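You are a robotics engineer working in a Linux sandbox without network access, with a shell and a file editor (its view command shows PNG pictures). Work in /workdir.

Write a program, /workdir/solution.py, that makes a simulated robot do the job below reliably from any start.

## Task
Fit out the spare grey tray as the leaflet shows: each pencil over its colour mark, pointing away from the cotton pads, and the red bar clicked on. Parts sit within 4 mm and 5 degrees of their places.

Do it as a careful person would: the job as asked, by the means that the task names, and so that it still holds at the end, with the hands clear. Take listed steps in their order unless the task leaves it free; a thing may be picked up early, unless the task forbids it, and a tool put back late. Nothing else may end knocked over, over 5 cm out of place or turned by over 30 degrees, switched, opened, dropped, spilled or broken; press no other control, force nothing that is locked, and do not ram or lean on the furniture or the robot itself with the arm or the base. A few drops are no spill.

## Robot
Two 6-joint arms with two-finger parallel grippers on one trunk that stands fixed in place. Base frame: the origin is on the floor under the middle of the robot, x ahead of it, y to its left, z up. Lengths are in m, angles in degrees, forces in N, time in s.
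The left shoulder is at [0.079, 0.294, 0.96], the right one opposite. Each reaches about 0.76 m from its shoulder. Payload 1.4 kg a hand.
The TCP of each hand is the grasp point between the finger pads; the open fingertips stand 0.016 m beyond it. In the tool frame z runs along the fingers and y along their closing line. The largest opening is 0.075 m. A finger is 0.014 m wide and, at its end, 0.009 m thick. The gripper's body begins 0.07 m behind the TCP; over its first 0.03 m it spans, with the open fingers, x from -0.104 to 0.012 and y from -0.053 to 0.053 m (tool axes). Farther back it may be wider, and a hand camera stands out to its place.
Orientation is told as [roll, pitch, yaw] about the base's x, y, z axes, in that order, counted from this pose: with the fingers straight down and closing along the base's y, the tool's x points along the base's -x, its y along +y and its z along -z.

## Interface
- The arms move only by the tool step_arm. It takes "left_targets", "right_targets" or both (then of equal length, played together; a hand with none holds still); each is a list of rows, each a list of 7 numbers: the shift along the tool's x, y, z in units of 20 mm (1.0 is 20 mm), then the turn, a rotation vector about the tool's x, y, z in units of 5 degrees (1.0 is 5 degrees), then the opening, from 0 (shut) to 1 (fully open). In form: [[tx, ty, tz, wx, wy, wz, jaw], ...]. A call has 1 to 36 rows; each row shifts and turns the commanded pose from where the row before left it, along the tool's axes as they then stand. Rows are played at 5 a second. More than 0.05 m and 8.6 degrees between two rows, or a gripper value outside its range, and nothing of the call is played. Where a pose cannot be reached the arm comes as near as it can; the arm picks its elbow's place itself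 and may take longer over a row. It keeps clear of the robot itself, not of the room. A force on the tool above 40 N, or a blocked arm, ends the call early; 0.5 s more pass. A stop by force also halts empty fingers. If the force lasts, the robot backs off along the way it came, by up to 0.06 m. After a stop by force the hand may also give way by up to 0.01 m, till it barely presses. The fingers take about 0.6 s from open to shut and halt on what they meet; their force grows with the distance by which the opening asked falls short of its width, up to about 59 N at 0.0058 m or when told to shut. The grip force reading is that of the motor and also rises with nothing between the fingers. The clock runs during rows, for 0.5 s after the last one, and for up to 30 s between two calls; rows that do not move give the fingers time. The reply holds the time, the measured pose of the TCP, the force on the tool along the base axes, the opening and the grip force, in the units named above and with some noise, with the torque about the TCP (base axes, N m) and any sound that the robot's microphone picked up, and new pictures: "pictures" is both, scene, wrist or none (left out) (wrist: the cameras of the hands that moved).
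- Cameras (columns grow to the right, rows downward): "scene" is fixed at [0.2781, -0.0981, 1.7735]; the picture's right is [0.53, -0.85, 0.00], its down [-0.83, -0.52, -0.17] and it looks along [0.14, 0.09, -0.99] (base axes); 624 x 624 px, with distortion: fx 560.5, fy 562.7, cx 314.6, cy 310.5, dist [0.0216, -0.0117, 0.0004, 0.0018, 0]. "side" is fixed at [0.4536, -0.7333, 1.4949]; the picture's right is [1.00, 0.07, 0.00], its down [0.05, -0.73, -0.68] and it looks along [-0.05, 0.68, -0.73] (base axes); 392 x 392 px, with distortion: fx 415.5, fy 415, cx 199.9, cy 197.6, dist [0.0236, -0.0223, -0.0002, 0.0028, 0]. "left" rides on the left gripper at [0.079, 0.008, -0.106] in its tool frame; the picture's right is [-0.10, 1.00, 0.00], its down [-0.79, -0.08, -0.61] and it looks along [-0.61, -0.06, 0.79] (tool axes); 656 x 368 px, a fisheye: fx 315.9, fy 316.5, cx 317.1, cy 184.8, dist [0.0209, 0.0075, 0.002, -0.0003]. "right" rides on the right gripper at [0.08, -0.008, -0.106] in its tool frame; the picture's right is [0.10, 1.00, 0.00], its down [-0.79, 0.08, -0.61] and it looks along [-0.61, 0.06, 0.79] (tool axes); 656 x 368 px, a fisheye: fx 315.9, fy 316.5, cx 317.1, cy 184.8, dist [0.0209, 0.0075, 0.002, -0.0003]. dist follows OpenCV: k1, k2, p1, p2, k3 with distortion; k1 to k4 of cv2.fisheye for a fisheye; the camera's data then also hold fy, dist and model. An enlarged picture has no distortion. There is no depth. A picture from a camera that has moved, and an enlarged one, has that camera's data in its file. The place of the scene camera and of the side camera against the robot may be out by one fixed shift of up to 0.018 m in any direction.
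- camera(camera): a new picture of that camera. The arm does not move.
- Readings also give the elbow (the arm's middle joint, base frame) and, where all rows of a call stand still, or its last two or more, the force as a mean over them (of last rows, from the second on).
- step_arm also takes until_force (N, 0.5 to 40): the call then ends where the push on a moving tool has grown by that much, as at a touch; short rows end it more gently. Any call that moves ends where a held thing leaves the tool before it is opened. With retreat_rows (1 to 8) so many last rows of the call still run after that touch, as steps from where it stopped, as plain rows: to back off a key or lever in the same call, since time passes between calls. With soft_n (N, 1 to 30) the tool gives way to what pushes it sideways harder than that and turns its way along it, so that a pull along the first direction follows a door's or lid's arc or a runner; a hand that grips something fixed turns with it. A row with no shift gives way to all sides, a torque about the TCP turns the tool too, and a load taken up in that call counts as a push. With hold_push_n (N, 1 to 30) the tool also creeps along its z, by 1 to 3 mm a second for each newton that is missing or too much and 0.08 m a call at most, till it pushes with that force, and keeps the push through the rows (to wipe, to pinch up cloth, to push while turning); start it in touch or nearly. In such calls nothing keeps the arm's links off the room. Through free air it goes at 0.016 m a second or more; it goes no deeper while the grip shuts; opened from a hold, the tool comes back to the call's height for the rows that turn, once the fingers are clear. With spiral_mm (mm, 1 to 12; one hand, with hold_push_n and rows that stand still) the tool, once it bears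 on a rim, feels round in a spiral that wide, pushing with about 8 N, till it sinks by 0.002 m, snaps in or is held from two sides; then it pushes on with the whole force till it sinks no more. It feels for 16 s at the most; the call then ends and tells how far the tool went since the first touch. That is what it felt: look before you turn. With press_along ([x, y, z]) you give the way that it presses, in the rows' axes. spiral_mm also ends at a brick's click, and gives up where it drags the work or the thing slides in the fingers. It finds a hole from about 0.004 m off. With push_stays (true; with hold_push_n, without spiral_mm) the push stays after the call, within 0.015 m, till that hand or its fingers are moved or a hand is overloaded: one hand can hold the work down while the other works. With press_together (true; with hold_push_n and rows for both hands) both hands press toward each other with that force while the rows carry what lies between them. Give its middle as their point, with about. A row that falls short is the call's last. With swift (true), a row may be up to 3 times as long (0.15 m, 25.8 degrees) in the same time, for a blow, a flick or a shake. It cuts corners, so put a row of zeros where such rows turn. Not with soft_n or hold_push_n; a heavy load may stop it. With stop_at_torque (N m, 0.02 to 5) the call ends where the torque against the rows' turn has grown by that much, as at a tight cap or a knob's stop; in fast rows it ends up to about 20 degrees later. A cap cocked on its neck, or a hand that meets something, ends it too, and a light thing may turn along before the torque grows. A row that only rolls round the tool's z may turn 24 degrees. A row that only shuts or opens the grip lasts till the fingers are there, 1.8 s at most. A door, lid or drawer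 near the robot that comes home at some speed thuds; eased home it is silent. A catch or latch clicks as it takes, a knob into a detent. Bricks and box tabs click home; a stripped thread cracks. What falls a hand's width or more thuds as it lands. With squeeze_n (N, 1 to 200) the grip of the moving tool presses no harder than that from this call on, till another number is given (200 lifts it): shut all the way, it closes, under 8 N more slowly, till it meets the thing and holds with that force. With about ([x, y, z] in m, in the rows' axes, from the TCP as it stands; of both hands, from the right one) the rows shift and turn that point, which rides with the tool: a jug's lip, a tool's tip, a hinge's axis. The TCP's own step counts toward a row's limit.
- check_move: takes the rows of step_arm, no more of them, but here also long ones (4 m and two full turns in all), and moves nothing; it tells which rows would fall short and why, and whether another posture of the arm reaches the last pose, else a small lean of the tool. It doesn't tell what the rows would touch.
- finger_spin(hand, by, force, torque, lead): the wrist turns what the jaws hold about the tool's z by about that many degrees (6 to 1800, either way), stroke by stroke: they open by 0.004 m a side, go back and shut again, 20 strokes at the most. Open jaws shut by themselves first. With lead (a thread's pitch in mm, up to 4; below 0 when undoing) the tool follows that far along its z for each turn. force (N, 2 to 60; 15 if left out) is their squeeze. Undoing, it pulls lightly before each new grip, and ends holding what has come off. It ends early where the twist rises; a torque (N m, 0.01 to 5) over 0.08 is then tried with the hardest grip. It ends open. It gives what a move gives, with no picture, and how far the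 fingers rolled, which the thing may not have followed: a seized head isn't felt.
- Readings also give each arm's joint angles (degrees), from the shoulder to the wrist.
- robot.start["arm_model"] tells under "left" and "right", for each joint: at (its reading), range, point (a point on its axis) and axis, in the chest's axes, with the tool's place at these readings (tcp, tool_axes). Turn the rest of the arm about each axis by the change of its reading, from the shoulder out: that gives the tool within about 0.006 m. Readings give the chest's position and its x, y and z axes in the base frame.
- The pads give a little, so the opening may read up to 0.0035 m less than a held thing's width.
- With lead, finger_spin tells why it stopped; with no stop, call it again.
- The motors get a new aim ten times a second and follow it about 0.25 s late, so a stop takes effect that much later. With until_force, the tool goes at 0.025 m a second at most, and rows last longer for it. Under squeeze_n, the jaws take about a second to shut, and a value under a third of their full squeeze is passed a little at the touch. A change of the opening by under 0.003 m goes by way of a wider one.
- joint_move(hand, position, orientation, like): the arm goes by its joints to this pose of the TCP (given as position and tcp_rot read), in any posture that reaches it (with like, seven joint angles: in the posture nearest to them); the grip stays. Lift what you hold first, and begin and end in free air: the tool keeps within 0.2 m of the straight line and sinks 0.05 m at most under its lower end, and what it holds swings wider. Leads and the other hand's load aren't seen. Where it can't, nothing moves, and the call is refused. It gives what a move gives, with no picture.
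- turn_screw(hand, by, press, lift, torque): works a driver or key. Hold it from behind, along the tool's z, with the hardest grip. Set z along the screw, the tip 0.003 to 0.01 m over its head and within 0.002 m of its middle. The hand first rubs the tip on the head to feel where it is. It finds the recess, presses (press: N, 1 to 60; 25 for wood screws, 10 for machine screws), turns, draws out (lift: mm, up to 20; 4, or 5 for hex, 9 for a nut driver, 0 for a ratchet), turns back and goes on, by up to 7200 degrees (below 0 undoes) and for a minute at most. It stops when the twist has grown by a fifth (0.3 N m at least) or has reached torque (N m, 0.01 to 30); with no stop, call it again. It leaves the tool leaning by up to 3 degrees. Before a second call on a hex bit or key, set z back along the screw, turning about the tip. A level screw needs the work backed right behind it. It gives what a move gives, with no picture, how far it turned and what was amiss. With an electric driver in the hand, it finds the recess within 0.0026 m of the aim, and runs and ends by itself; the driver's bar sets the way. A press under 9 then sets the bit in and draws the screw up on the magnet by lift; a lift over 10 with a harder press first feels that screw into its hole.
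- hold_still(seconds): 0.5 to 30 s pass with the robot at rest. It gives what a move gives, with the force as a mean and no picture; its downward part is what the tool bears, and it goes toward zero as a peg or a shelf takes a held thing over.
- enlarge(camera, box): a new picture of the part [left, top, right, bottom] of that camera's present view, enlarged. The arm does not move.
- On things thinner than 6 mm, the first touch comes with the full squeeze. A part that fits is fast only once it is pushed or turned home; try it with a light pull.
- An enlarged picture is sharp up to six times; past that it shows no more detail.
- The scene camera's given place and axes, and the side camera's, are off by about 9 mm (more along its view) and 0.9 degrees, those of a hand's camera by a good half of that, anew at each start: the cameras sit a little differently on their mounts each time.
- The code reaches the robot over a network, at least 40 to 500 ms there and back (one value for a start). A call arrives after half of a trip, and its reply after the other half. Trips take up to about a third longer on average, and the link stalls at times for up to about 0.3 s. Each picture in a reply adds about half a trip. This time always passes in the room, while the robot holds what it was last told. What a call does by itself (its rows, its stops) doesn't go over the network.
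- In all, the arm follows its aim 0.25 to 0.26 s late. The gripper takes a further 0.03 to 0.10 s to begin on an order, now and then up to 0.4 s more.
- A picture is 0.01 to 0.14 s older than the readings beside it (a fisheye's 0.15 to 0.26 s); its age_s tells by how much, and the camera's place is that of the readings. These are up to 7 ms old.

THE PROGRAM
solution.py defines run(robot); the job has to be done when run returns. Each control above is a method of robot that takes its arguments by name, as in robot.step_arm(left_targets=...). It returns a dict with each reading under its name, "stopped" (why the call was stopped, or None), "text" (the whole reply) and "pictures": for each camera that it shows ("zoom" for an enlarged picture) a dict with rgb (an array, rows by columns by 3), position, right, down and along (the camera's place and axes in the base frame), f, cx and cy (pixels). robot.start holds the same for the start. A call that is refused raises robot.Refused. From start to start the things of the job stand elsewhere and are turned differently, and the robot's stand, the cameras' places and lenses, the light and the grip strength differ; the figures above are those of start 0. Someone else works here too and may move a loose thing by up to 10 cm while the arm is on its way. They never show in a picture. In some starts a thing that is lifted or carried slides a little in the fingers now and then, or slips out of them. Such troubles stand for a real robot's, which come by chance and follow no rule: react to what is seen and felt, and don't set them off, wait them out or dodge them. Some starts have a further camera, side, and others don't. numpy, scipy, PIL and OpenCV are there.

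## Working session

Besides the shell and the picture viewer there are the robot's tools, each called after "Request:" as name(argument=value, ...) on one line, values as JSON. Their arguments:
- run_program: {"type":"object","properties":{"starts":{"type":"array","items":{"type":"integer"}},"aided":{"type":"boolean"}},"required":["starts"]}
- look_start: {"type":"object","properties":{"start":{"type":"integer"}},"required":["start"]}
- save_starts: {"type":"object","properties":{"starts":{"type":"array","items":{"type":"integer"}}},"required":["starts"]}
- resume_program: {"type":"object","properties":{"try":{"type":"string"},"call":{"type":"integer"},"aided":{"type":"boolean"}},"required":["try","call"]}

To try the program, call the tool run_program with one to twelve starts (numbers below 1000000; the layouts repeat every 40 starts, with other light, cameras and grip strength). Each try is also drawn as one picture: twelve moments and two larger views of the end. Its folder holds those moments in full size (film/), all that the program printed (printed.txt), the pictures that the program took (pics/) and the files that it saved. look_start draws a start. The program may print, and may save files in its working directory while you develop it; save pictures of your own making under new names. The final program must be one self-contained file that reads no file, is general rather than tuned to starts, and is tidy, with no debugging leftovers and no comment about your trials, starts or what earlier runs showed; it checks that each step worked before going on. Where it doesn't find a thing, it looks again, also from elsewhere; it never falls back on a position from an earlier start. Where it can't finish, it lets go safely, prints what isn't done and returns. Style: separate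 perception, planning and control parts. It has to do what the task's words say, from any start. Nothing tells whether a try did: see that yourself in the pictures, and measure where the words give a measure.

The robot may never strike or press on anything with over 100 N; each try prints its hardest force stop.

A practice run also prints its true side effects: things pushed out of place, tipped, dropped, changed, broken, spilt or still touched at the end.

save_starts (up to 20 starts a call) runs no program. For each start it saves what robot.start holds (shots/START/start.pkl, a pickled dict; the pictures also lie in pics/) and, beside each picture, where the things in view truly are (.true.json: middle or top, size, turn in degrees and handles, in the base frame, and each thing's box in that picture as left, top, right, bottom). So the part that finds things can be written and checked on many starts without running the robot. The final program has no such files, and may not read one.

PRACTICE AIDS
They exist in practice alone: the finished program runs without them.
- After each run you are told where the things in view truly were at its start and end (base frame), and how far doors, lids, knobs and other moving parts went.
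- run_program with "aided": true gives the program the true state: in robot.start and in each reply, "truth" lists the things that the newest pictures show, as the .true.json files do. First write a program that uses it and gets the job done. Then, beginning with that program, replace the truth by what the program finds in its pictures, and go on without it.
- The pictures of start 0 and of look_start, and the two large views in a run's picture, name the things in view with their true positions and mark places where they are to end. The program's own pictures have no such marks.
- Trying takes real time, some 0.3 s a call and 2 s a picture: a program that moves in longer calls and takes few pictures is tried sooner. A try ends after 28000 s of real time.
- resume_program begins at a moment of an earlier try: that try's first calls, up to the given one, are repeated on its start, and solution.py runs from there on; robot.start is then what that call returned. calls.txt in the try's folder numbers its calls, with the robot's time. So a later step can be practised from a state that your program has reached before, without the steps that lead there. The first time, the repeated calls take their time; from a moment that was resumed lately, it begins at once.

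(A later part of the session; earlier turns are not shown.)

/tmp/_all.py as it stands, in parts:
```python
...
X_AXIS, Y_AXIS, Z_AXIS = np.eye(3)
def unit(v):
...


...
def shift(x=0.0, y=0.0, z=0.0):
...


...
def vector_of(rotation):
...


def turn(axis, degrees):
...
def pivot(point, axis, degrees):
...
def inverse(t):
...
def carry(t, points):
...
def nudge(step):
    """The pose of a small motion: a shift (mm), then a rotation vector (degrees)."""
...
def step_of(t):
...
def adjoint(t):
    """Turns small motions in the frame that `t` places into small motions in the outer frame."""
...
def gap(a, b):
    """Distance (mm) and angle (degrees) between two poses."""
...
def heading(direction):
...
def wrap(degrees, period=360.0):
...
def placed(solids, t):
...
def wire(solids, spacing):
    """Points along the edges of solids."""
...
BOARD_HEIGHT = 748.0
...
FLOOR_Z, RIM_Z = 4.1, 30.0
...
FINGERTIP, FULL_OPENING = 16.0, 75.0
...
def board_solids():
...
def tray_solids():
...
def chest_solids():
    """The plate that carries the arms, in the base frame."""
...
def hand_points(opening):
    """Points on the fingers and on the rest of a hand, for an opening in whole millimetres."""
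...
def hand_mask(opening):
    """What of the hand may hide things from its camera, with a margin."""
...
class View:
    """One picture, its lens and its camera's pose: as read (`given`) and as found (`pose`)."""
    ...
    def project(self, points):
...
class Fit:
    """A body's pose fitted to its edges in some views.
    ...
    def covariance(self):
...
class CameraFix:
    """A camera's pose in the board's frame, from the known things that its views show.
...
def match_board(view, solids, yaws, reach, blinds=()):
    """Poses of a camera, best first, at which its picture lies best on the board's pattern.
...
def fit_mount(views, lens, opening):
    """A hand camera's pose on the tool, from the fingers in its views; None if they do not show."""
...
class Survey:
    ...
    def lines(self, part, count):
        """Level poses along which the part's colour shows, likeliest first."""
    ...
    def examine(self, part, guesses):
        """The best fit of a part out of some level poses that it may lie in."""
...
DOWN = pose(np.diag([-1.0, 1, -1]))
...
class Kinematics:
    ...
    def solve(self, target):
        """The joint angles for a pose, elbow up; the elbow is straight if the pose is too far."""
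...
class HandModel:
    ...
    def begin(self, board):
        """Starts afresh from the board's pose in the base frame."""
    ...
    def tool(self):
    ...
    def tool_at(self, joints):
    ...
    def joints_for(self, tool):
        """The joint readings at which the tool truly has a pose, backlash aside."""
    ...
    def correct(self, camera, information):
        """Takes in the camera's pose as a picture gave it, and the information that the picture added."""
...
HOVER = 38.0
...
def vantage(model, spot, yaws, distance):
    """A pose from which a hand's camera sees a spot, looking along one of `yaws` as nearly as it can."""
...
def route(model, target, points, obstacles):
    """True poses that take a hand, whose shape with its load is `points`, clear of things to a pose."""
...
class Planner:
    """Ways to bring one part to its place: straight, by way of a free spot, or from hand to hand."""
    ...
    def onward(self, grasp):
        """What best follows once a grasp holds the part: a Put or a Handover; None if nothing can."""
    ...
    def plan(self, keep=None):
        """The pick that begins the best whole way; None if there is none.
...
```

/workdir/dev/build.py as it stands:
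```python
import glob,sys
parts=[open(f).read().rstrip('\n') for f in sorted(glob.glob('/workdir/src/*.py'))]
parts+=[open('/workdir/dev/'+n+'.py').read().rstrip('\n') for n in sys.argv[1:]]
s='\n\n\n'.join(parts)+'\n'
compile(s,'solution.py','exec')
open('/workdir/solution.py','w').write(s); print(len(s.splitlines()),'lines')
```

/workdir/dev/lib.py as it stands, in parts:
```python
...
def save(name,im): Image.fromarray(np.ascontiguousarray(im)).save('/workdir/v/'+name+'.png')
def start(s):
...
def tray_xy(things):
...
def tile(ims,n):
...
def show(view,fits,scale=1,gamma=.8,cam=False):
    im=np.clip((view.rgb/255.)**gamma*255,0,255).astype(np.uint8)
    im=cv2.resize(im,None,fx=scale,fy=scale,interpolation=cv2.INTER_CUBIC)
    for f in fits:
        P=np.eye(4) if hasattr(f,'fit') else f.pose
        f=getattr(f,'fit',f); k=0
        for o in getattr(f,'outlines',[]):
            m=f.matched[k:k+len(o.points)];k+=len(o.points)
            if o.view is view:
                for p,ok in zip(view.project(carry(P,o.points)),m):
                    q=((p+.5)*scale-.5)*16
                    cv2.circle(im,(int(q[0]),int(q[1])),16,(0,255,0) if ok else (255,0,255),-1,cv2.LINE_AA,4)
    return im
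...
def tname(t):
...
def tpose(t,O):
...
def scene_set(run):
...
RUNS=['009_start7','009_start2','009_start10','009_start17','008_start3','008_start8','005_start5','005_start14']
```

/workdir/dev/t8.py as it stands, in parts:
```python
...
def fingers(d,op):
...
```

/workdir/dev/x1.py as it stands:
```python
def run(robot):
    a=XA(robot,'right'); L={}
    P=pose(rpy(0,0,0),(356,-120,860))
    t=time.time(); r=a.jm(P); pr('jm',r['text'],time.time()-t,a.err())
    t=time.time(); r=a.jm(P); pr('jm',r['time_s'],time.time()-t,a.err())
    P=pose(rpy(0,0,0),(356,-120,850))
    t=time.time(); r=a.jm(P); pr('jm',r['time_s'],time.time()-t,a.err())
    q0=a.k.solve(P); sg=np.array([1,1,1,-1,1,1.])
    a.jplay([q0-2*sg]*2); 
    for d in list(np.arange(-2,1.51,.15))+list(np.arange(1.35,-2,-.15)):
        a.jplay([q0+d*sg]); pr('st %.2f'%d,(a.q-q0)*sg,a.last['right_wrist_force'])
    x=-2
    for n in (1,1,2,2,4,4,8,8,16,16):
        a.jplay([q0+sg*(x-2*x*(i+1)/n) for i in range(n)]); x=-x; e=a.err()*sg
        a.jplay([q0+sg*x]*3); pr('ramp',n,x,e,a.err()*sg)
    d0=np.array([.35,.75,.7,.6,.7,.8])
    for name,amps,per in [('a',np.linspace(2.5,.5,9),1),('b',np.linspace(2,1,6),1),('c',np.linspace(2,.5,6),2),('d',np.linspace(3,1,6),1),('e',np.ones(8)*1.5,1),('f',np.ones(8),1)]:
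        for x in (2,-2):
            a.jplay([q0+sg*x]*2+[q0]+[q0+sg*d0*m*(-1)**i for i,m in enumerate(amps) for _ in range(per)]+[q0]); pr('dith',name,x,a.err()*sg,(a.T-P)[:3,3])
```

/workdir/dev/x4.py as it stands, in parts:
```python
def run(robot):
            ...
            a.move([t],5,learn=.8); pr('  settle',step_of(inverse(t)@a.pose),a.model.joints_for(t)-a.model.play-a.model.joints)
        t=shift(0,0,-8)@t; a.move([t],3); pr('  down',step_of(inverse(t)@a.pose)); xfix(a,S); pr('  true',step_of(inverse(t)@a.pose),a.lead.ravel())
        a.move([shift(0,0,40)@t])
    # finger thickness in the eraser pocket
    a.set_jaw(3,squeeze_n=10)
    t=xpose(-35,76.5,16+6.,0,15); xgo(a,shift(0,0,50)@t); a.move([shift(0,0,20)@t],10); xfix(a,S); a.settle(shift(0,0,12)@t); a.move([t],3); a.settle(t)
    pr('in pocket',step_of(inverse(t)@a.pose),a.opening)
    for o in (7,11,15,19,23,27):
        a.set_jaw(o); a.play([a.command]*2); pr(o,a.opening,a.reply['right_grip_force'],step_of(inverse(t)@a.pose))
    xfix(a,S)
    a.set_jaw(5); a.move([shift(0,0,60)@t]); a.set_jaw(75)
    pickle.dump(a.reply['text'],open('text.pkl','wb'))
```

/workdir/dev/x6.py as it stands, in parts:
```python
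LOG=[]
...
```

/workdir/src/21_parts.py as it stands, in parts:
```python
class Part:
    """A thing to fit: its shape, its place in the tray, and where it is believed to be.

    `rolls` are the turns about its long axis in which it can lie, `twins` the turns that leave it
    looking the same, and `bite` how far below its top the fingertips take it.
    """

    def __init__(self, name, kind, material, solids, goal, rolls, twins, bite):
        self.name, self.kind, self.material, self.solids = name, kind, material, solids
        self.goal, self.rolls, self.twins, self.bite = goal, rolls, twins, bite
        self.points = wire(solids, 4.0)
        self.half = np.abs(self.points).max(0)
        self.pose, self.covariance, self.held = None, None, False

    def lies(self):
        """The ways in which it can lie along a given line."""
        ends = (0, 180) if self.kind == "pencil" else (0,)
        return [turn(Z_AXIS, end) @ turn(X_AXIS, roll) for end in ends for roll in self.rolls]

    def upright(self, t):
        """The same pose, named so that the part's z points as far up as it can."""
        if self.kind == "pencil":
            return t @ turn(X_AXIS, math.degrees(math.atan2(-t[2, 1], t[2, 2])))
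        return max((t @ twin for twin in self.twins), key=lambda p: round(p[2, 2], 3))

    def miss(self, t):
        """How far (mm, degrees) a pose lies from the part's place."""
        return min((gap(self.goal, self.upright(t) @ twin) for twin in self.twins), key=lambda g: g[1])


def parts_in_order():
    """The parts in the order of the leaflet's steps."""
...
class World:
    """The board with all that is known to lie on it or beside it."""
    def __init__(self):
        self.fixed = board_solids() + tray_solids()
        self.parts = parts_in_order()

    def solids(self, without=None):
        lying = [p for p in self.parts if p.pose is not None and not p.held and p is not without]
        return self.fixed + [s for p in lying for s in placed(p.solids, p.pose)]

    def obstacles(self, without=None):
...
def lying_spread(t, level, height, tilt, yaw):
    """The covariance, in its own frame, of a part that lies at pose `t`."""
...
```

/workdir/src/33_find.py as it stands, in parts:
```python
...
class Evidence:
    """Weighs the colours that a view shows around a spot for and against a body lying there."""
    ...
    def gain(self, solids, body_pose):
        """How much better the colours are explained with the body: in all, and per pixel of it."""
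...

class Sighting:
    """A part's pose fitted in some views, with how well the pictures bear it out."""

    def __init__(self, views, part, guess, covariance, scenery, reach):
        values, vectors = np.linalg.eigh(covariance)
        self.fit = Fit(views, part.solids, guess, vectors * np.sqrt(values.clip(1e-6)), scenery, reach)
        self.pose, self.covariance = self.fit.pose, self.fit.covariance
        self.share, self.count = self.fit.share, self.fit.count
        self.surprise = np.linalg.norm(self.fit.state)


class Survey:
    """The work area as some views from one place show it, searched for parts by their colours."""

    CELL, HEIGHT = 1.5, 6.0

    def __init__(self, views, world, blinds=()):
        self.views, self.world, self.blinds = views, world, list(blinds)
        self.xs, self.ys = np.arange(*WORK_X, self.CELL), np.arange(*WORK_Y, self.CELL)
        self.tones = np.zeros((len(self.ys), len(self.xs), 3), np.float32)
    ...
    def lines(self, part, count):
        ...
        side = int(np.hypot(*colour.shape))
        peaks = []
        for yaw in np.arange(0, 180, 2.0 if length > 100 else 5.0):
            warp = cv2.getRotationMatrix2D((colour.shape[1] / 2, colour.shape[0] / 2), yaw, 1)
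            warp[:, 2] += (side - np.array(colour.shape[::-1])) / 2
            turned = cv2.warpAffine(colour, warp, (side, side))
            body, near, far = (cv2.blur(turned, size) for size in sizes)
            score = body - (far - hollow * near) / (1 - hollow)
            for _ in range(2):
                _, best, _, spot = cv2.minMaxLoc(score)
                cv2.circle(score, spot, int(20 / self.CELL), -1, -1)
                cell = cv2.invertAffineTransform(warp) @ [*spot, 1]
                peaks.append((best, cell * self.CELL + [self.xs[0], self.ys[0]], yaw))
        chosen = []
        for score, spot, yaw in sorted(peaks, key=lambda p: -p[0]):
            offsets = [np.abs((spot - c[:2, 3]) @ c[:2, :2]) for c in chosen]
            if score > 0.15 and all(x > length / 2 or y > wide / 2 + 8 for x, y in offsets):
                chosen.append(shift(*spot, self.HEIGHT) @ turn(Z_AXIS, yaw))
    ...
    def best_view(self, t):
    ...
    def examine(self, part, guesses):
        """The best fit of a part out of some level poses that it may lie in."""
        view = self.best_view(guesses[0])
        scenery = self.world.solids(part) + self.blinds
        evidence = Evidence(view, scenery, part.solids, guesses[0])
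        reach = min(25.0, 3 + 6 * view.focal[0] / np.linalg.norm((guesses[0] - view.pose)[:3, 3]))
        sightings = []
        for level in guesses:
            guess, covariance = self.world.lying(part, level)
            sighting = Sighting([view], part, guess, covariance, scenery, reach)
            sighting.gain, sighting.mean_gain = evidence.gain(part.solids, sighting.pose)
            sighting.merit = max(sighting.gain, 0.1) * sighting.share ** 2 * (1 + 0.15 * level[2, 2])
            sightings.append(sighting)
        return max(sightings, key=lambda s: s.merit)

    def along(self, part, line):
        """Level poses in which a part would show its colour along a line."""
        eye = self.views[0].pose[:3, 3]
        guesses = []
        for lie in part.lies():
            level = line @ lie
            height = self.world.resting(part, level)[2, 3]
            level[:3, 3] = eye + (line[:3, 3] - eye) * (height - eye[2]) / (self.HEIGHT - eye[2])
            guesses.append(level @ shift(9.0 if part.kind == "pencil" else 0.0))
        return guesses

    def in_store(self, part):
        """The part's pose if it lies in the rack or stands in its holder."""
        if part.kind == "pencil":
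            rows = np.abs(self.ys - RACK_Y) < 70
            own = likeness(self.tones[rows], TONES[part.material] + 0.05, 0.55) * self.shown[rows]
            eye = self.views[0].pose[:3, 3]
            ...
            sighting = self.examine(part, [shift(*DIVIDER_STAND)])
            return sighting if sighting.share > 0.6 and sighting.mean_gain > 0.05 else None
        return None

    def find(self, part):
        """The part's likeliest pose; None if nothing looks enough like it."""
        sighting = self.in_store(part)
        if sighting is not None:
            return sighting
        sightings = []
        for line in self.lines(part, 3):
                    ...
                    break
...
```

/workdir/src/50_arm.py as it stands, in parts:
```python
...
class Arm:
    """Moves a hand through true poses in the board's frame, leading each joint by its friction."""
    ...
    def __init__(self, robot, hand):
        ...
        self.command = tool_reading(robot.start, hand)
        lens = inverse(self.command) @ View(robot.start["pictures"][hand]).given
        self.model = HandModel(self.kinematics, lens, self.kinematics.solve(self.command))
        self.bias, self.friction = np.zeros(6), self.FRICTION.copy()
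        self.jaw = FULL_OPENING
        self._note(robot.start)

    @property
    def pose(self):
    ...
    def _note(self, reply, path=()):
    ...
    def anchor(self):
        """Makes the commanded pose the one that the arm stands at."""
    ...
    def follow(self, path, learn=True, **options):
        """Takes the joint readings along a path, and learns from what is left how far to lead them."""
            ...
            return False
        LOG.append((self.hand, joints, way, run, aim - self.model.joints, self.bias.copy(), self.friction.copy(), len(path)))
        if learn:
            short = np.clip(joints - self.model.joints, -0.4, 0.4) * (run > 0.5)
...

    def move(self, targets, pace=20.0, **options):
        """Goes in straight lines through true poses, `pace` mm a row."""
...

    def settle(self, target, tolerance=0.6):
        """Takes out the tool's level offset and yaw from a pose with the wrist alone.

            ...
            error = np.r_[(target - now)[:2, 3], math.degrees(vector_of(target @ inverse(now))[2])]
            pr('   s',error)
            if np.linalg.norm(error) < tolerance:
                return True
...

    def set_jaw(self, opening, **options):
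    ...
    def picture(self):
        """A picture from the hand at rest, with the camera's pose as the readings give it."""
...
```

```bash
cd /workdir; python - <<'E'
import re
p='src/50_arm.py'; s=open(p).read()
s=s.replace("        LOG.append((self.hand, joints, way, run, aim - self.model.joints, self.bias.copy(), self.friction.copy(), len(path)))\n","")
s=s.replace("            pr('   s',error)\n","")
s=s.replace('''    def move(self, targets, pace=20.0, **options):''','''    def swing(self, joints):
        """Turns all joints evenly to some readings."""
        count = int(np.abs(joints - self.model.joints).max() / 5) + 1
        return self.follow(np.linspace(self.model.joints, joints, count + 1)[1:])

    def move(self, targets, pace=20.0, **options):''')
s=s.replace('''        self.jaw = FULL_OPENING
        self._note(robot.start)
''','''        self.jaw, self.trouble = FULL_OPENING, None
        self._note(robot.start)
''')
open(p,'w').write(s)

p='src/21_parts.py'; s=open(p).read()
s=s.replace('''        self.pose, self.covariance, self.held = None, None, False
''','''        self.pose, self.held, self.seated = None, False, False
''')
s=s.replace('''    looking the same, and `bite` how far below its top the fingertips take it.
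''','''    looking the same, and `bite` how far below its top the fingertips take it. It is `seated` while
    it sits in the rack, its holder or the tray.
''')
s=s.replace('''        self.fixed = board_solids() + tray_solids()
        self.parts = parts_in_order()

    def solids(self, without=None):
        lying = [p for p in self.parts if p.pose is not None and not p.held and p is not without]
        return self.fixed + [s for p in lying for s in placed(p.solids, p.pose)]
''','''        self.board, self.tray, self.tray_pose = board_solids(), tray_solids(), np.eye(4)
        self.parts, self.fitted = parts_in_order(), []

    def move_tray(self, motion):
        """The tray has some play on the board; what it holds goes along."""
        self.tray, self.tray_pose = placed(self.tray, motion), motion @ self.tray_pose
        for part in self.parts:
            part.goal = motion @ part.goal
        for part in self.fitted:
            part.pose = motion @ part.pose

    def shapes(self, wanted):
        """The solids of the wanted ones among the parts that lie at a known place."""
        return [s for p in self.parts if p.pose is not None and not p.held and wanted(p)
                for s in placed(p.solids, p.pose)]

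    def solids(self, without=None):
        return self.board + self.tray + self.shapes(lambda part: part is not without)
''')
open(p,'w').write(s)

p='src/33_find.py'; s=open(p).read()
old=s[s.index('class Sighting:'):s.index('class Survey:')]
new='''class Sighting:
    """A part's pose fitted in a view, with how well the picture bears it out."""

    def __init__(self, view, part, guess, covariance, scenery, evidence):
        values, vectors = np.linalg.eigh(covariance)
        reach = min(22.0, 3 + 6 * view.focal[0] / np.linalg.norm((guess - view.pose)[:3, 3]))
        self.fit = Fit([view], part.solids, guess, vectors * np.sqrt(values.clip(1e-6)), scenery, reach)
        self.pose, self.share, self.count = self.fit.pose, self.fit.share, self.fit.count
        self.gain, self.mean_gain = evidence.gain(part.solids, self.pose)
        self.merit = max(self.gain, 0.1) * self.share ** 2 * (1 + 0.15 * guess[2, 2])


def sight(view, part, guesses, scenery):
    """The best sighting of a part out of some guesses, each a pose and its covariance."""
    evidence = Evidence(view, scenery, part.solids, guesses[0][0])
    return max((Sighting(view, part, *guess, scenery, evidence) for guess in guesses), key=lambda s: s.merit)


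'''
s=s.replace(old,new)
old=s[s.index('        view = self.best_view(guesses[0])'):s.index('    def along(')]
s=s.replace(old,'''        return sight(self.best_view(guesses[0]), part, [self.world.lying(part, level) for level in guesses],
                     self.world.solids(part) + self.blinds)

''')
s=s.replace('''        sighting = self.in_store(part)
        if sighting is not None:
            return sighting
        sightings = []''','''        sightings = []''')
open(p,'w').write(s)
E
cat > src/34_lookout.py <<'E'
def levelled(t):
    """A pose like `t` whose x is level and whose roll about it is a whole quarter turn."""
    line = shift(*t[:3, 3]) @ turn(Z_AXIS, heading(t[:3, 0]))
    return min((line @ turn(X_AXIS, roll) for roll in (0, 90, -90, 180)), key=lambda p: gap(p, t)[1])


class Lookout:
    """Takes pictures, and keeps the world and the hands' models true to what they show."""

    TILES = ((80, -270), (80, 0), (80, 270), (260, -200), (260, 200))
    USUAL_BOARD = shift(330, 0, BOARD_HEIGHT)

    def __init__(self, robot, world):
        self.robot, self.world = robot, world
        self.cameras = [name for name in ("scene", "side") if name in robot.start["pictures"]]
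        self.board = None

    def survey(self, camera):
        """The work area as a fixed camera shows it; None if the board cannot be made out."""
        whole = View(self.robot.camera(camera=camera)["pictures"][camera])
        known = self.board is not None
        whole.pose = inverse(self.board if known else self.USUAL_BOARD) @ whole.given
        solids, spread = self.world.board + self.world.tray, np.diag([20, 20, 20, 1.2, 1.2, 1.2]) ** 2
        blinds = placed(chest_solids(), whole.pose @ inverse(whole.given))
        guesses = match_board(whole, solids, range(-6, 7, 3) if known else range(-30, 31, 3), 100 if known else 400, blinds)
        fix = max((CameraFix([whole], solids, guess, spread, reach=10) for guess in guesses), key=lambda f: f.count)
        if fix.share < 0.35:
            return None
        whole.pose = fix.pose
        tiles = [self._zoom(camera, whole, spot) for spot in self.TILES]
        whole.pose = CameraFix(tiles, solids, fix.pose, spread / 9, reach=8).pose
        board = whole.given @ inverse(whole.pose)
        self.board = self.board if known else board
        return Survey(tiles + [whole], self.world, placed(chest_solids(), inverse(board)))

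    def _zoom(self, camera, whole, spot):
        half = whole.size[0] * 0.185
        middle = np.clip(whole.project(np.array([*spot, 0.0])), half, whole.size - half)
        corners = [int(v) for v in np.r_[middle - half, middle + half]]
        return View(self.robot.enlarge(camera=camera, box=corners)["pictures"]["zoom"])

    def locate(self, survey, parts):
        """Looks for parts in a survey. Each takes the pose found; those not found lose theirs."""
        for part in parts:
            part.pose = None
        for part in reversed(parts):
            sighting = survey.in_store(part)
            part.seated = sighting is not None
            sighting = sighting or survey.find(part)
            part.pose = sighting and part.upright(sighting.pose)

    def look(self, arm, load=(), without=None):
        """A picture from a hand's camera, which also corrects that hand's model.

        `load` is what the hand holds, in the tool's frame; `without` is a part not to rely on.
        """
        view, model, world = arm.picture(), arm.model, self.world
        marks = world.board + world.tray + world.shapes(lambda part: part.seated and part is not without)
        loose = world.shapes(lambda part: not part.seated or part is without)
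        guess, doubt = view.pose, model.doubt()
        riders = (placed(hand_mask(arm.opening) + list(load), inverse(model.mount)) + placed(loose, inverse(guess)))
        reach = 5 + 3 * math.sqrt(4 * np.trace(doubt[:3, :3]) + 30 * np.trace(doubt[3:, 3:]))
        fix = CameraFix([view], marks, guess, doubt, riders, min(reach, 30))
        if fix.share < 0.55 and (reach > 30 or fix.count > 40):
            view.pose = guess
            guesses = match_board(view, marks, range(-9, 10, 3), 100, placed(riders, guess))[:2]
            fixes = [CameraFix([view], marks, other, doubt, riders, 25) for other in guesses]
            fix = max([fix] + [f for f in fixes if f.share > 0.6 and f.count > 120], key=lambda f: f.share)
        view.fixed = fix.share > 0.5 and fix.count > 25
        if view.fixed:
            model.correct(fix.pose, fix.information)
        view.pose, view.hand = model.camera(), placed(hand_mask(arm.opening), model.tool())
        view.fix = fix
        return view

    def track_tray(self, view, load=()):
        """Takes note of how the tray has shifted on the board."""
        world = self.world
        spread = np.diag([0.8, 0.8, 0, 0, 0, 0.25])[:, [0, 1, 5]]
        fit = Fit([view], world.tray, np.eye(4), spread, world.board + world.shapes(bool) + view.hand + list(load), 6)
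        if fit.share > 0.55 and fit.count > 60:
            world.move_tray(fit.pose)

    def track(self, view, part):
        """Finds a part anew in a hand's view, near where it was or else anywhere. Tells whether it is found."""
        world = self.world
        scenery = world.solids(part) + view.hand
        guesses = [(part.pose, lying_spread(part.pose, 3, 1.0, 1.5, 2))]
        if not part.seated:
            guesses += [world.lying(part, levelled(part.pose) @ shift(slide)) for slide in (0, -7, 7)]
        sighting = sight(view, part, guesses, scenery)
        view.sighting = sighting
        if sighting.share < 0.55 or sighting.mean_gain < 0.12:
            part.seated = False
            sighting = Survey([view], world, view.hand).find(part)
        if sighting is not None:
            part.pose = part.upright(sighting.pose)
        return sighting is not None

    def in_hand(self, view, part, tool, holds):
        """How a hand holds a part, near one of some holds; None if it does not hold it."""
        spread = np.diag([3.0, 0.4, 1.2, 1.5, 1.5, 0.8]) ** 2
        guesses = []
        for hold, slide in itertools.product(holds, (0, -7, 7)):
            lever = adjoint(hold @ shift(z=FINGERTIP - 4))
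            guesses.append((tool @ inverse(hold) @ shift(slide), lever @ spread @ lever.T))
        sighting = sight(view, part, guesses, self.world.solids(part) + view.hand)
        view.sighting = sighting
        return inverse(sighting.pose) @ tool if sighting.share > 0.45 and sighting.mean_gain > 0.1 else None

    def in_place(self, view, part):
        """The pose of a part that sits at or near its place; None if the view does not show it there."""
        guesses = [(part.goal @ shift(slide), lying_spread(part.goal, 2, 1.5, 1.5, 2))
                   for slide in ((0, -7, 7) if part.kind == "pencil" else (0,))]
        sighting = sight(view, part, guesses, self.world.solids(part) + view.hand)
        view.sighting = sighting
        return sighting.pose if sighting.share > 0.5 and sighting.mean_gain > 0.1 else None
E
cat > src/60_job.py <<'E'
# ======================================================================
# Control: the job
# ======================================================================


class Setback(Exception):
    """A step has not worked, and the part has to be found and taken anew."""


class GiveUp(Exception):
    """The job cannot be finished."""


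def backed_off(tool, distance):
    """A tool's pose, drawn back upward in the plane between its fingers."""
    return shift(*distance * unit(Z_AXIS - tool[2, 1] * tool[:3, 1])) @ tool


class Job:
    PLACE_TOLERANCE = (3.0, 3.5)

    def __init__(self, robot):
        self.world = World()
        self.lookout = Lookout(robot, self.world)
        self.arms = {hand: Arm(robot, hand) for hand in ("left", "right")}
        self.models = {hand: arm.model for hand, arm in self.arms.items()}
        self.parked = set()

    def do(self):
        self.prepare()
        for part in self.world.parts:
            self.fit(part)
        self.park_all()

    # ---- getting about

    @staticmethod
    def station(arm, x, y, z, yaw):
        side = 1 if arm.hand == "left" else -1
        return arm.kinematics.solve(shift(x, side * y, z) @ turn(Z_AXIS, side * yaw) @ DOWN)

    def park(self, arm):
        if arm not in self.parked:
            self.travel(arm, arm.model.tool_at(self.station(arm, 340, 280, 1000, 0)))
            arm.swing(self.station(arm, 60, 560, 1010, 90))
            self.parked.add(arm)

    def park_all(self):
        for arm in self.arms.values():
            self.park(arm)

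    def call_up(self, hand):
        """Gives the work area to one arm."""
        for arm in self.arms.values():
            if arm.hand != hand:
                self.park(arm)
        return self.arms[hand]

    def travel(self, arm, target, load=()):
        """Takes a hand, with a load given in its frame, over all obstacles to a pose."""
        if arm in self.parked:
            self.parked.remove(arm)
            arm.swing(self.station(arm, 340, 280, 1000, 0))
        points = np.vstack([*hand_points(math.ceil(max(arm.opening, arm.jaw))), *([wire(load, 6)] if load else [])])
        way = route(arm.model, target, points, self.world.obstacles())
        if not arm.follow([arm.model.joints_for(t) for t in way]):
            raise Setback(f"the {arm.hand} arm was stopped on its way: {arm.trouble}")

    # ---- finding out how things stand

    def prepare(self):
        for arm in self.arms.values():
            arm.anchor()
            arm.swing(self.station(arm, 60, 560, 1010, 90))
            self.parked.add(arm)
        survey = self.lookout.survey("scene")
        if survey is None:
            raise GiveUp("the board was not found")
        self.lookout.locate(survey, self.world.parts)
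        for arm in self.arms.values():
            arm.model.begin(self.lookout.board)
        for hand in ("left", "right"):
            self.calibrate(self.call_up(hand))

    def calibrate(self, arm):
        """Finds the camera's seat on a hand, and the arm's errors, from a few looks at the tray."""
        model, views = arm.model, []
        toward = heading(-carry(model.base, arm.kinematics.points[0]))
        for y, yaw, distance in ((0, 0, 150), (-60, -50, 110), (60, 50, 100), (0, 0, 80)):
            self.travel(arm, vantage(model, (10, y, 0), [toward + yaw], distance))
            if not views:
                mount = fit_mount([arm.picture()], model.lens, arm.opening)
                model.mount = model.mount if mount is None else mount
            views.append(self.lookout.look(arm))
        mount = fit_mount(views, model.lens, arm.opening)
        if mount is None or sum(view.fixed for view in views) < 2:
            raise GiveUp(f"the {arm.hand} hand's camera could not be matched to the board")
        model.mount = mount

    def search(self, part):
        self.park_all()
        for camera in self.lookout.cameras:
            survey = self.lookout.survey(camera)
            if survey is not None:
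                self.lookout.locate(survey, [part])
            if part.pose is not None:
                return
        raise GiveUp(f"the {part.name} was not found")

    # ---- one part

    def fit(self, part):
        for _ in range(5):
            try:
                if part.pose is None:
                    self.search(part)
                arm, grasp = self.pick_up(part)
                if self.deliver(arm, part, grasp):
                    return
            except Setback as setback:
                print(f"{part.name}: {setback}")
                self.recover(part)
        raise GiveUp(f"the {part.name} would not go in")

    def recover(self, part):
        for arm in self.arms.values():
            if arm not in self.parked:
                arm.set_jaw(max(arm.jaw, arm.opening + 6))
                arm.move([shift(z=max(0, 70 - arm.pose[2, 3])) @ arm.pose])
                arm.set_jaw(FULL_OPENING)
        part.pose, part.held, part.seated = None, False, False

    def pick_up(self, part):
        pick = Planner(self.world, self.models, part).plan()
        for _ in range(4):
            if pick is None:
                raise Setback("no hand can take it where it lies")
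            arm = self.call_up(pick.grasp.hand)
            self.travel(arm, backed_off(pick.tool, HOVER))
            if not self.lookout.track(self.lookout.look(arm, without=part), part):
                raise Setback("it is not where it was")
            pick = Planner(self.world, self.models, part).plan(pick.grasp)
            if pick and pick.grasp.hand == arm.hand and max(gap(arm.pose, backed_off(pick.tool, HOVER))) < 12:
                return arm, self.grip(arm, part, pick)
        raise Setback("it does not keep still")

    def grip(self, arm, part, pick):
        near = backed_off(pick.tool, 16)
        arm.set_jaw(pick.opening)
        arm.move([near], 10)
        arm.settle(near, 1.5 if pick.opening - pick.grasp.width > 12 else 0.7)
        arm.move([pick.tool], 4, learn=False)
        if (arm.pose - pick.tool)[2, 3] > 3.5:
            raise Setback("the fingers came down on something")
        arm.set_jaw(0, squeeze_n=12 if part.material == "pads" else 25)
        arm.set_jaw(0)
        grasp = pick.grasp
        hold = inverse(part.pose) @ arm.pose
        flush = grasp.hold @ nudge(step_of(inverse(grasp.hold) @ hold) * [1, 0, 1, 0, 1, 0])
        part.held, part.seated = True, False
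        arm.move([shift(z=8) @ arm.pose], 4, learn=False)
        arm.move([shift(z=HOVER - 8) @ arm.pose], 10)
        return self.check_hold(arm, part, grasp._replace(hold=flush))

    def check_hold(self, arm, part, grasp):
        """The grasp as the hand's camera now shows it."""
        view = self.lookout.look(arm, placed(part.solids, inverse(grasp.hold)))
        hold = self.lookout.in_hand(view, part, arm.pose, [grasp.hold])
        if hold is None or arm.opening < grasp.width - 5:
            raise Setback("it is not in the hand")
        self.lookout.track_tray(view, placed(part.solids, arm.pose @ inverse(hold)))
        return grasp._replace(hold=hold)

    def deliver(self, arm, part, grasp):
        """Brings a held part to its place or to a free spot. Tells whether it is now fitted."""
        put = Planner(self.world, self.models, part).onward(grasp)
        for _ in range(3):
            if not isinstance(put, Put):
                raise Setback("it cannot be brought to its place as it is held")
            self.travel(arm, shift(z=HOVER) @ put.place @ grasp.hold, placed(part.solids, inverse(grasp.hold)))
            grasp = self.check_hold(arm, part, grasp)
            put = Planner(self.world, self.models, part).onward(grasp)
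            if put and max(gap(arm.pose, shift(z=HOVER) @ put.place @ grasp.hold)) < 12:
                break
        else:
            raise Setback("it does not keep still in the hand")
        if put.final and part.kind == "wall":
            self.slot_in(arm, part, put.place, grasp.hold)
        elif put.final and part.kind == "bar":
            self.click_on(arm, part, put.place, grasp.hold)
        else:
            self.lower(arm, put.place @ grasp.hold)
        part.pose, part.held = arm.pose @ inverse(grasp.hold), False
        arm.set_jaw(put.opening)
        arm.move([backed_off(arm.pose, 12)], 4, learn=False)
        arm.move([shift(z=HOVER) @ arm.pose], 10)
        arm.set_jaw(FULL_OPENING)
        if put.final:
            self.inspect(arm, part)
        return put.final

    @staticmethod
    def lower(arm, tool):
        near = shift(z=12) @ tool
        arm.move([near], 10)
        arm.settle(near)
        arm.move([tool], 3, learn=False)

    def slot_in(self, arm, part, seat, hold):
        """Dips one end of a wall into the tray, slides that end home, and lets the other follow."""
        end = 1.0 if carry(hold, (0, 0, FINGERTIP))[0] > 0 else -1.0
        corner = np.array([end * part.half[0], 0, -part.half[2]])
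        floor = carry(seat, corner)[2]

        def at(inward, height, tilt):
            return shift(z=height - floor) @ seat @ shift(-end * inward) @ pivot(corner, Y_AXIS, end * tilt) @ hold

        arm.move([at(2.4, RIM_Z + 4, 5)], 8)
        arm.settle(at(2.4, RIM_Z + 4, 5))
        arm.move([at(2.4, 24.5, 5), at(-1.7, 24.5, 5), at(-1.7, 23.5, 0), at(0, 16, 0), at(0, floor - 1, 0)], 3, learn=False)
        if (arm.pose - seat @ hold)[2, 3] > 2.5:
            raise Setback("it did not go down its slots")

    def click_on(self, arm, part, seat, hold):
        self.lower(arm, seat @ hold)
        arm.move([shift(z=-20) @ seat @ hold], 3, learn=False)

    def inspect(self, arm, part):
        found = self.lookout.in_place(self.lookout.look(arm, without=part), part)
        if found is None or np.any(np.array(part.miss(found)) > self.PLACE_TOLERANCE):
            raise Setback("it does not sit in its place")
        part.pose, part.seated = part.upright(found), True
        self.world.fitted.append(part)


def run(robot):
    job = Job(robot)
    try:
        job.do()
    except GiveUp as reason:
        print("Not done:", reason)
E
cat > dev/dbg.py <<'E'
import pickle,time,traceback
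np.set_printoptions(precision=2,suppress=True,linewidth=170)
T0=time.time(); REC=[]; STATE={'n':0,'t':0}
def pr(*a): print('[%d %.0fs r%.0f]'%(STATE['n'],STATE['t'],time.time()-T0),*a,file=open('out.txt','a'))
class Spy:
    def __init__(s,r): s.r=r; s.start=r.start; s.Refused=r.Refused; REC.append(('start',{},s.strip(r.start)))
    @staticmethod
    def strip(x):
        x=dict(x); x['pictures']={k:{a:b for a,b in v.items() if a!='rgb'} for k,v in x.get('pictures',{}).items()}; return x
    def __getattr__(s,n):
        def f(**k):
            x=getattr(s.r,n)(**k); STATE['n']+=1; STATE['t']=x.get('time_s',STATE['t']); REC.append((n,k,s.strip(x)))
            if x.get('stopped'): pr('STOPPED',x['stopped'])
            extra=[q for q in x if not q.startswith(('left_','right_','chest')) and q not in('stopped','text','time_s','pictures','truth','taken') and 'times;' not in q]
            if extra: pr('EXTRA',[(q,x[q]) for q in extra])
            return x
        return f
def overlay(view,fits,name):
    im=np.clip((view.rgb/255.)**.75*255,0,255).astype(np.uint8); im=cv2.resize(im,None,fx=1.5,fy=1.5,interpolation=cv2.INTER_CUBIC)
    for f,P,c in fits:
        k=0
        for o in getattr(f,'outlines',[]):
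            m=f.matched[k:k+len(o.points)];k+=len(o.points)
            for p,ok in zip(view.project(carry(P,o.points)),m):
                q=((p+.5)*1.5-.5)*16; cv2.circle(im,(int(q[0]),int(q[1])),16,c if ok else (255,0,255),-1,cv2.LINE_AA,4)
    cv2.putText(im,name,(5,18),0,.6,(255,255,255),1); cv2.imwrite('o%03d.jpg'%STATE['n'],im[...,::-1],[1,88])
def wrapm(cls,name,after=None,before=None):
    f=getattr(cls,name); static=isinstance(cls.__dict__[name],staticmethod)
    def g(*a,**k):
        b=before(*a,**k) if before else None
        r=f(*a,**k)
        if after: after(r,b,*a,**k)
        return r
    setattr(cls,name,staticmethod(g) if static else g)
def err(a,b): return np.r_[(a-b)[:3,3],np.degrees(vector_of(a@inverse(b)))]
def gdesc(g):
    h=g.hold; tip=carry(h,(0,0,16)); return '%s tip%s z%s w%.1f'%(g.hand[0],tip.round(1),h[:3,2].round(2),g.width)
def a_look(v,b,L,arm,*a,**k):
    pr(' look',arm.hand[0],'%.2f'%v.fix.share,v.fix.count,'' if v.fixed else 'UNFIXED','corr',step_of(inverse(v.fix.fit.pose)) [3:],err(arm.pose,arm.model.tool_at(arm.model.joints))[:0],'moved',step_of(v.fix.fit.pose@arm.pose@inverse(arm.pose))[:0],(carry(v.fix.fit.pose,arm.pose[:3,3])-arm.pose[:3,3]),'open %.1f'%arm.opening)
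    overlay(v,[(v.fix.fit,np.eye(4),(0,255,255))],'look')
def a_sight(tag):
    def f(r,b,L,v,part,*a,**k):
        s=v.sighting
        pr(' ',tag,part.name,'share %.2f n %d gain %.2f'%(s.share,s.count,s.mean_gain),'d',step_of(inverse(b)@s.pose),'' if r is not None and r is not False else 'FAILED')
        overlay(v,[(v.fix.fit,np.eye(4),(0,255,255)),(s.fit,s.pose,(0,255,0))],tag+' '+part.name)
    return f
wrapm(Lookout,'look',a_look)
wrapm(Lookout,'track',a_sight('track'),lambda L,v,p:p.pose)
wrapm(Lookout,'in_hand',a_sight('in_hand'),lambda L,v,p,t,h:t@inverse(h[0]))
wrapm(Lookout,'in_place',a_sight('in_place'),lambda L,v,p:p.goal)
wrapm(Lookout,'track_tray',lambda r,b,L,*a:pr('  tray',step_of(L.world.tray_pose)[[0,1,5]]) if np.abs(L.world.tray_pose-b).max()>.3 else 0,lambda L,*a:L.world.tray_pose)
wrapm(Lookout,'locate',lambda r,b,L,s,parts:[pr('  located',p.name,None if p.pose is None else step_of(p.pose).round(1),p.seated) for p in parts if not p.seated or len(parts)<5])
wrapm(Lookout,'survey',lambda r,b,L,c:pr('survey',c,r is not None and step_of(L.board)))
wrapm(Planner,'plan',lambda r,b,*a:pr('  plan',r and ('%.1f'%r.cost,gdesc(r.grasp),'open %.0f'%r.opening,'roll %.0f'%step_of(inverse(a[0].part.pose)@r.tool@inverse(r.grasp.hold))[3])))
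wrapm(Arm,'settle',lambda r,b,A,t,*a:pr('   settle',r,STATE['n']-b,err(A.pose,t)),lambda *a:STATE['n'])
wrapm(Arm,'move',lambda r,b,A,t,*a,**k:pr('   move',err(A.pose,t[-1]),'F',A.reply[A.hand+'_wrist_force']))
wrapm(Arm,'set_jaw',lambda r,b,A,o,**k:pr('   jaw %.1f -> %.1f'%(o,A.opening),A.reply[A.hand+'_grip_force']))
wrapm(Job,'fit',None,lambda J,p:pr('=====',p.name))
wrapm(Job,'calibrate',lambda r,b,J,arm:pr('mount',step_of(inverse(arm.model.lens)@arm.model.mount),'off',arm.model.state[2]))
_print=print
_run=run
def run(robot):
    globals()['print']=lambda *a,**k:_print(*a,**k) if k else pr('PRINT',*a)
    try: _run(Spy(robot))
    except Exception: pr(traceback.format_exc())
    pr('END'); pickle.dump(REC,open('rec.pkl','wb'))
E
cat > dev/t17.py <<'E'
exec(open('/workdir/dev/lib.py').read())
class Fake:
    def __init__(s,pic,Z): s.pic,s.Z=pic,list(Z); s.start={'pictures':{'scene':0}}
    def camera(s,camera): return {'pictures':{'scene':s.pic}}
    def enlarge(s,camera,box): return {'pictures':{'zoom':s.Z.pop(0)}}
for run in (sys.argv[1:] or RUNS):
    pic,Z,T=scene_set(run); O=np.r_[tray_xy(T),748]; W=World(); t=time.time()
    L=Lookout(Fake(pic,(Z*2)[:5]),W); S=L.survey('scene'); print(run,step_of(shift(*-O)@L.board),'%.1fs'%(time.time()-t))
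    L.locate(S,W.parts)
    for p in W.parts:
        if p.pose is None: print(run,p.name,'NOT FOUND'); continue
        tt=min([t for t in T if tname(t)==p.material],key=lambda t:np.linalg.norm(tpose(t,O)[:3,3]-p.pose[:3,3])); P=tpose(tt,O)
        e=p.pose[:3,3]-P[:3,3]; dy=wrap(heading(p.pose[:3,0])-heading(P[:3,0]),360 if p.kind=='pencil' else 180); tl=np.degrees(np.arccos(p.pose[2,2]))
        if np.abs(e).max()>2 or abs(dy)>1.5 or abs(tl-tt['tilt'])>3 or p.seated!=(p.kind=='pencil' or p.name=='divider'): print(run,'%-20s'%p.name,e,'%.1f tilt %.0f/%.0f'%(dy,tl,tt['tilt']),p.seated)
    print(run,'%.1fs'%(time.time()-t))
E
export OMP_NUM_THREADS=1; (python dev/t17.py 009_start7 009_start2 009_start10 009_start17 > /tmp/a.txt 2>&1 &  python dev/t17.py 008_start3 008_start8 005_start5 005_start14 > /tmp/b.txt 2>&1; wait); cat /tmp/a.txt /tmp/b.txt
```

```text
009_start7 [ 4.2  39.25 12.81  0.99 -0.13 -0.3 ] 3.8s
009_start7 divider NOT FOUND
009_start7 first pencil rest    [ 6.02  6.45 -0.18] 0.0 tilt 2/0 False
009_start7 cotton pads NOT FOUND
009_start7 green eraser NOT FOUND
009_start7 34.3s
009_start2 [-1.44  6.26  4.07  0.21 -0.35  0.39] 4.0s
009_start2 second pencil rest   [-1.78  0.04  4.06] 3.7 tilt 90/90 False
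009_start2 cotton pads          [-0.79  0.45 -0.25] -1.0 tilt 4/0 False
009_start2 22.6s
009_start10 [-15.16 -15.36  -3.43   0.1    0.4   -0.68] 4.1s
009_start10 24.9s
009_start17 [ 4.25  9.6  -4.53 -0.34 -0.68  0.65] 3.6s
009_start17 red bar              [-3.32 -0.05  3.95] -0.1 tilt 44/0 False
009_start17 24.9s
008_start3 [17.78  1.85  9.32 -0.23 -0.49  0.11] 3.8s
008_start3 22.6s
008_start8 [-11.88  21.98  -6.97   0.8    0.18   0.36] 3.9s
008_start8 22.3s
005_start5 [ -4.42  -8.55 -21.41  -0.64   0.83   0.11] 3.3s
005_start5 second pencil rest   [-1.97 -0.12  4.61] 0.7 tilt 90/90 False
005_start5 cotton pads          [ 0.72  0.57 -0.26] 0.9 tilt 5/0 False
005_start5 green eraser         [ 0.48 -1.12 -2.  ] 2.2 tilt 16/22 False
005_start5 pink eraser          [0.61 0.46 0.34] -2.3 tilt 0/0 False
005_start5 21.3s
005_start14 [ -5.87 -17.98  -2.55   0.1    0.22  -0.8 ] 3.7s
005_start14 first pencil rest    [ 0.47  0.95 -0.35] -0.1 tilt 6/0 False
005_start14 red bar              [ 1.1  -0.02 -0.94] 0.1 tilt 98/90 False
005_start14 28.1s
```

```bash
cd /workdir; cat > dev/t27.py <<'E'
exec(open('/workdir/dev/t17.py').read().split('for run in')[0])
run=sys.argv[1]
pic,Z,T=scene_set(run); O=np.r_[tray_xy(T),748]; W=World()
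L=Lookout(Fake(pic,(Z*2)[:5]),W); S=L.survey('scene')
f=CameraFix(S.views[:5],W.solids(),S.views[0].pose,np.diag([2,2,2,.1,.1,.1])**2,reach=4); print(f.share,f.count)
im=np.clip(np.exp(S.tones)-8,0,255).astype(np.uint8)*S.shown[...,None]
save('a',tile([show(v,[f]) for v in S.views[:5]]+[np.ascontiguousarray(im[::-1])],3))
for n in sys.argv[2:]:
    p=[p for p in W.parts if p.name==n][0]
    print(n,[(step_of(l)[[0,1,5]],(lambda s:(round(s.share,2),round(s.mean_gain,2)))(S.examine(p,S.along(p,l)))) for l in S.lines(p,3)],[step_of(tpose(t,O)) for t in T if tname(t)==p.material])
E
python dev/t27.py 009_start7 "cotton pads" "green eraser" divider
```

```text
0.6964969896004378 2545
cotton pads [(array([  45.19, -307.38,  165.  ]), (np.float64(0.07), np.float64(0.18))), (array([ -26.15, -181.71,   10.  ]), (np.float64(0.28), np.float64(0.6))), (array([ 114.96, -368.73,  125.  ]), (np.float64(0.23), np.float64(0.18)))] [array([ -58., -279.,   12.,    0.,    0.,   73.])]
green eraser [] [array([ 102., -361.,   -1.,    0.,    0.,    9.])]
divider [(array([ -41.45, -268.24,   70.  ]), (np.float64(0.28), np.float64(-0.41))), (array([ 107.93, -353.93,  128.  ]), (np.float64(0.34), np.float64(0.0))), (array([  39.84, -309.45,  164.  ]), (np.float64(0.07), np.float64(0.35)))] [array([175., 120.,  13.,   0.,   0.,   0.])]
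```

View /workdir/v/a.png

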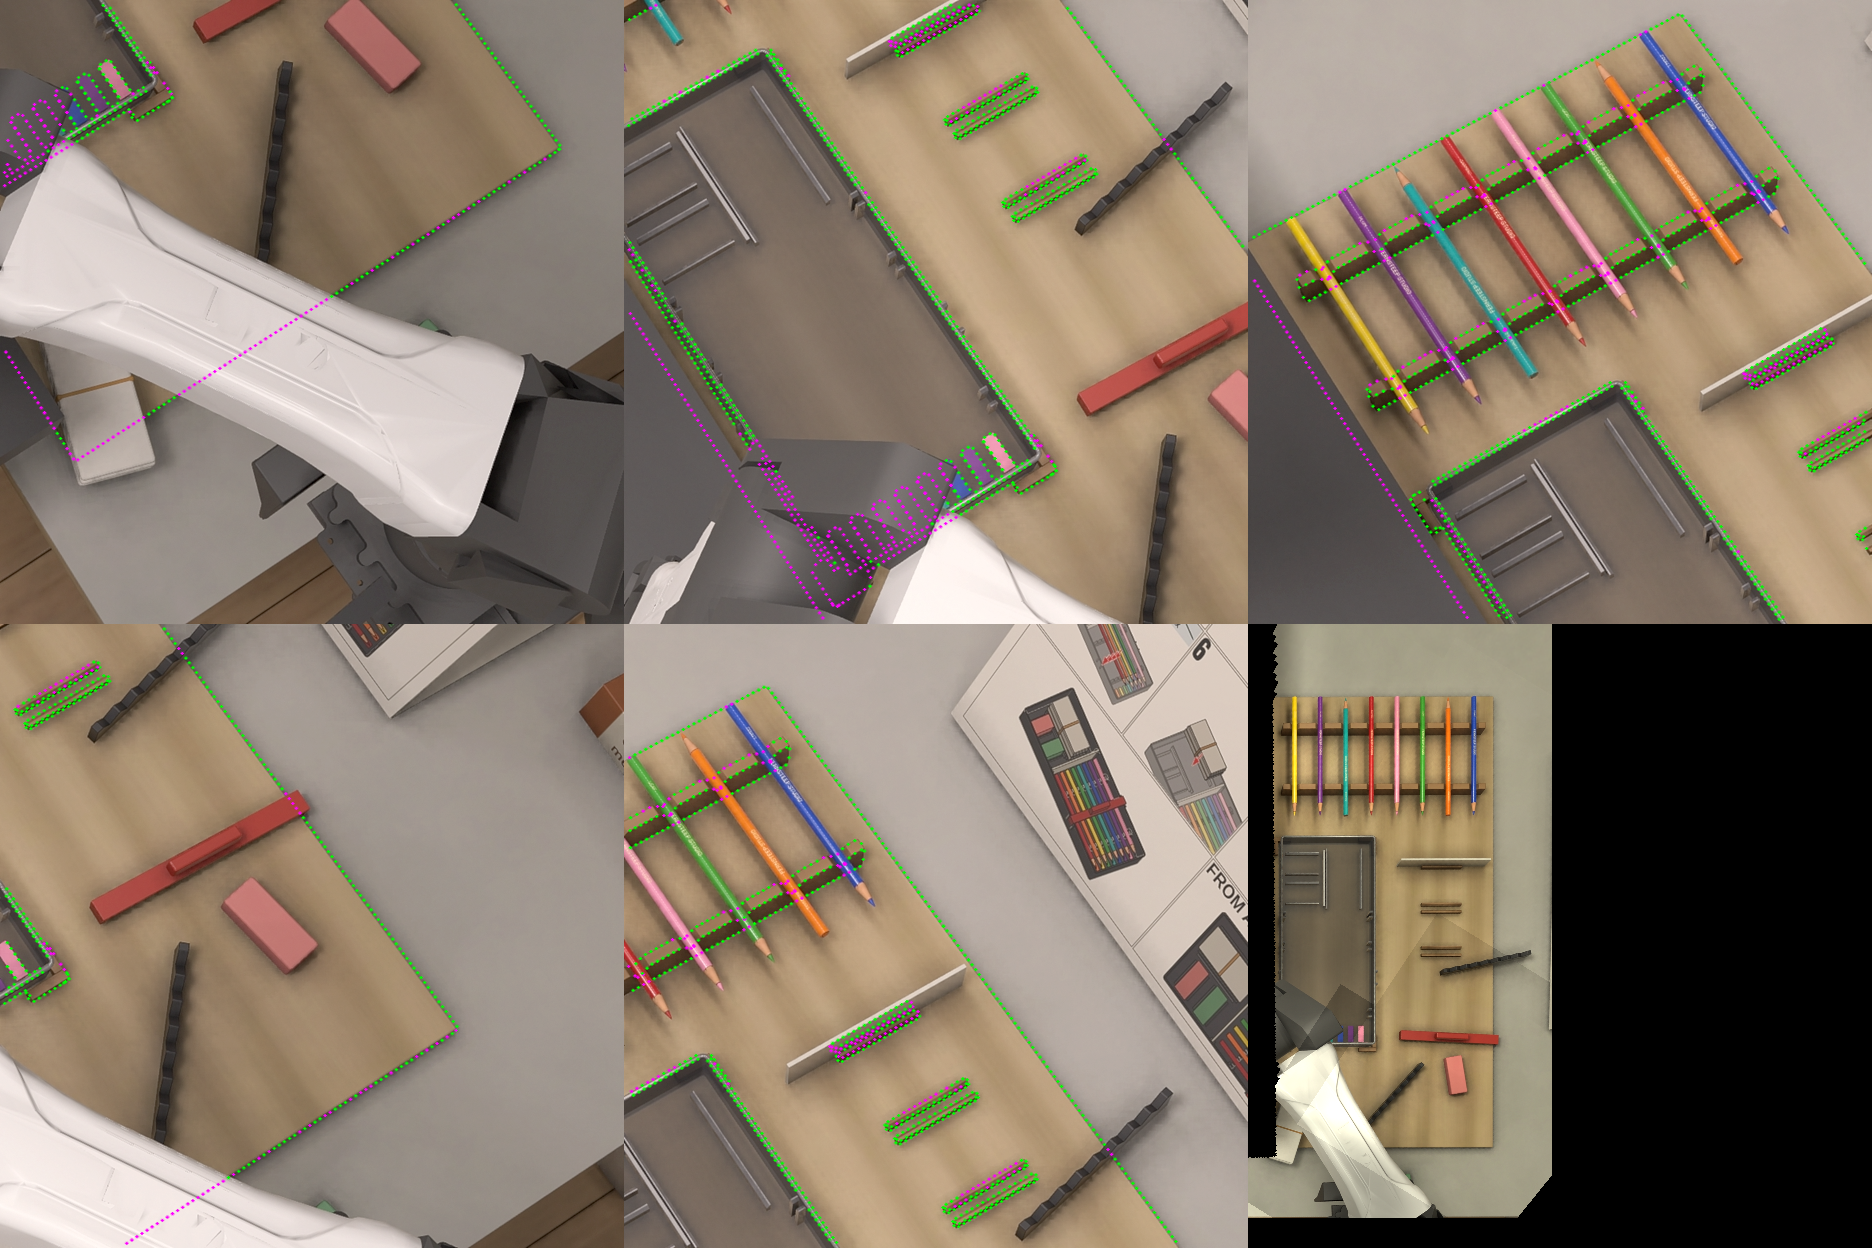

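```bash
cd /workdir; python - <<'E'
p='src/33_find.py'; s=open(p).read()
s=s.replace("return sighting if sighting.share > 0.6 and sighting.mean_gain > 0.05 else None","return sighting if sighting.share > 0.6 and sighting.count > 40 else None")
open(p,'w').write(s)
p='src/60_job.py'; s=open(p).read()
s=s.replace("for _ in range(5):\n            try:","for _ in range(2):\n            try:")
open(p,'w').write(s)
E
python dev/build.py dbg
```

```text
2014 lines
```

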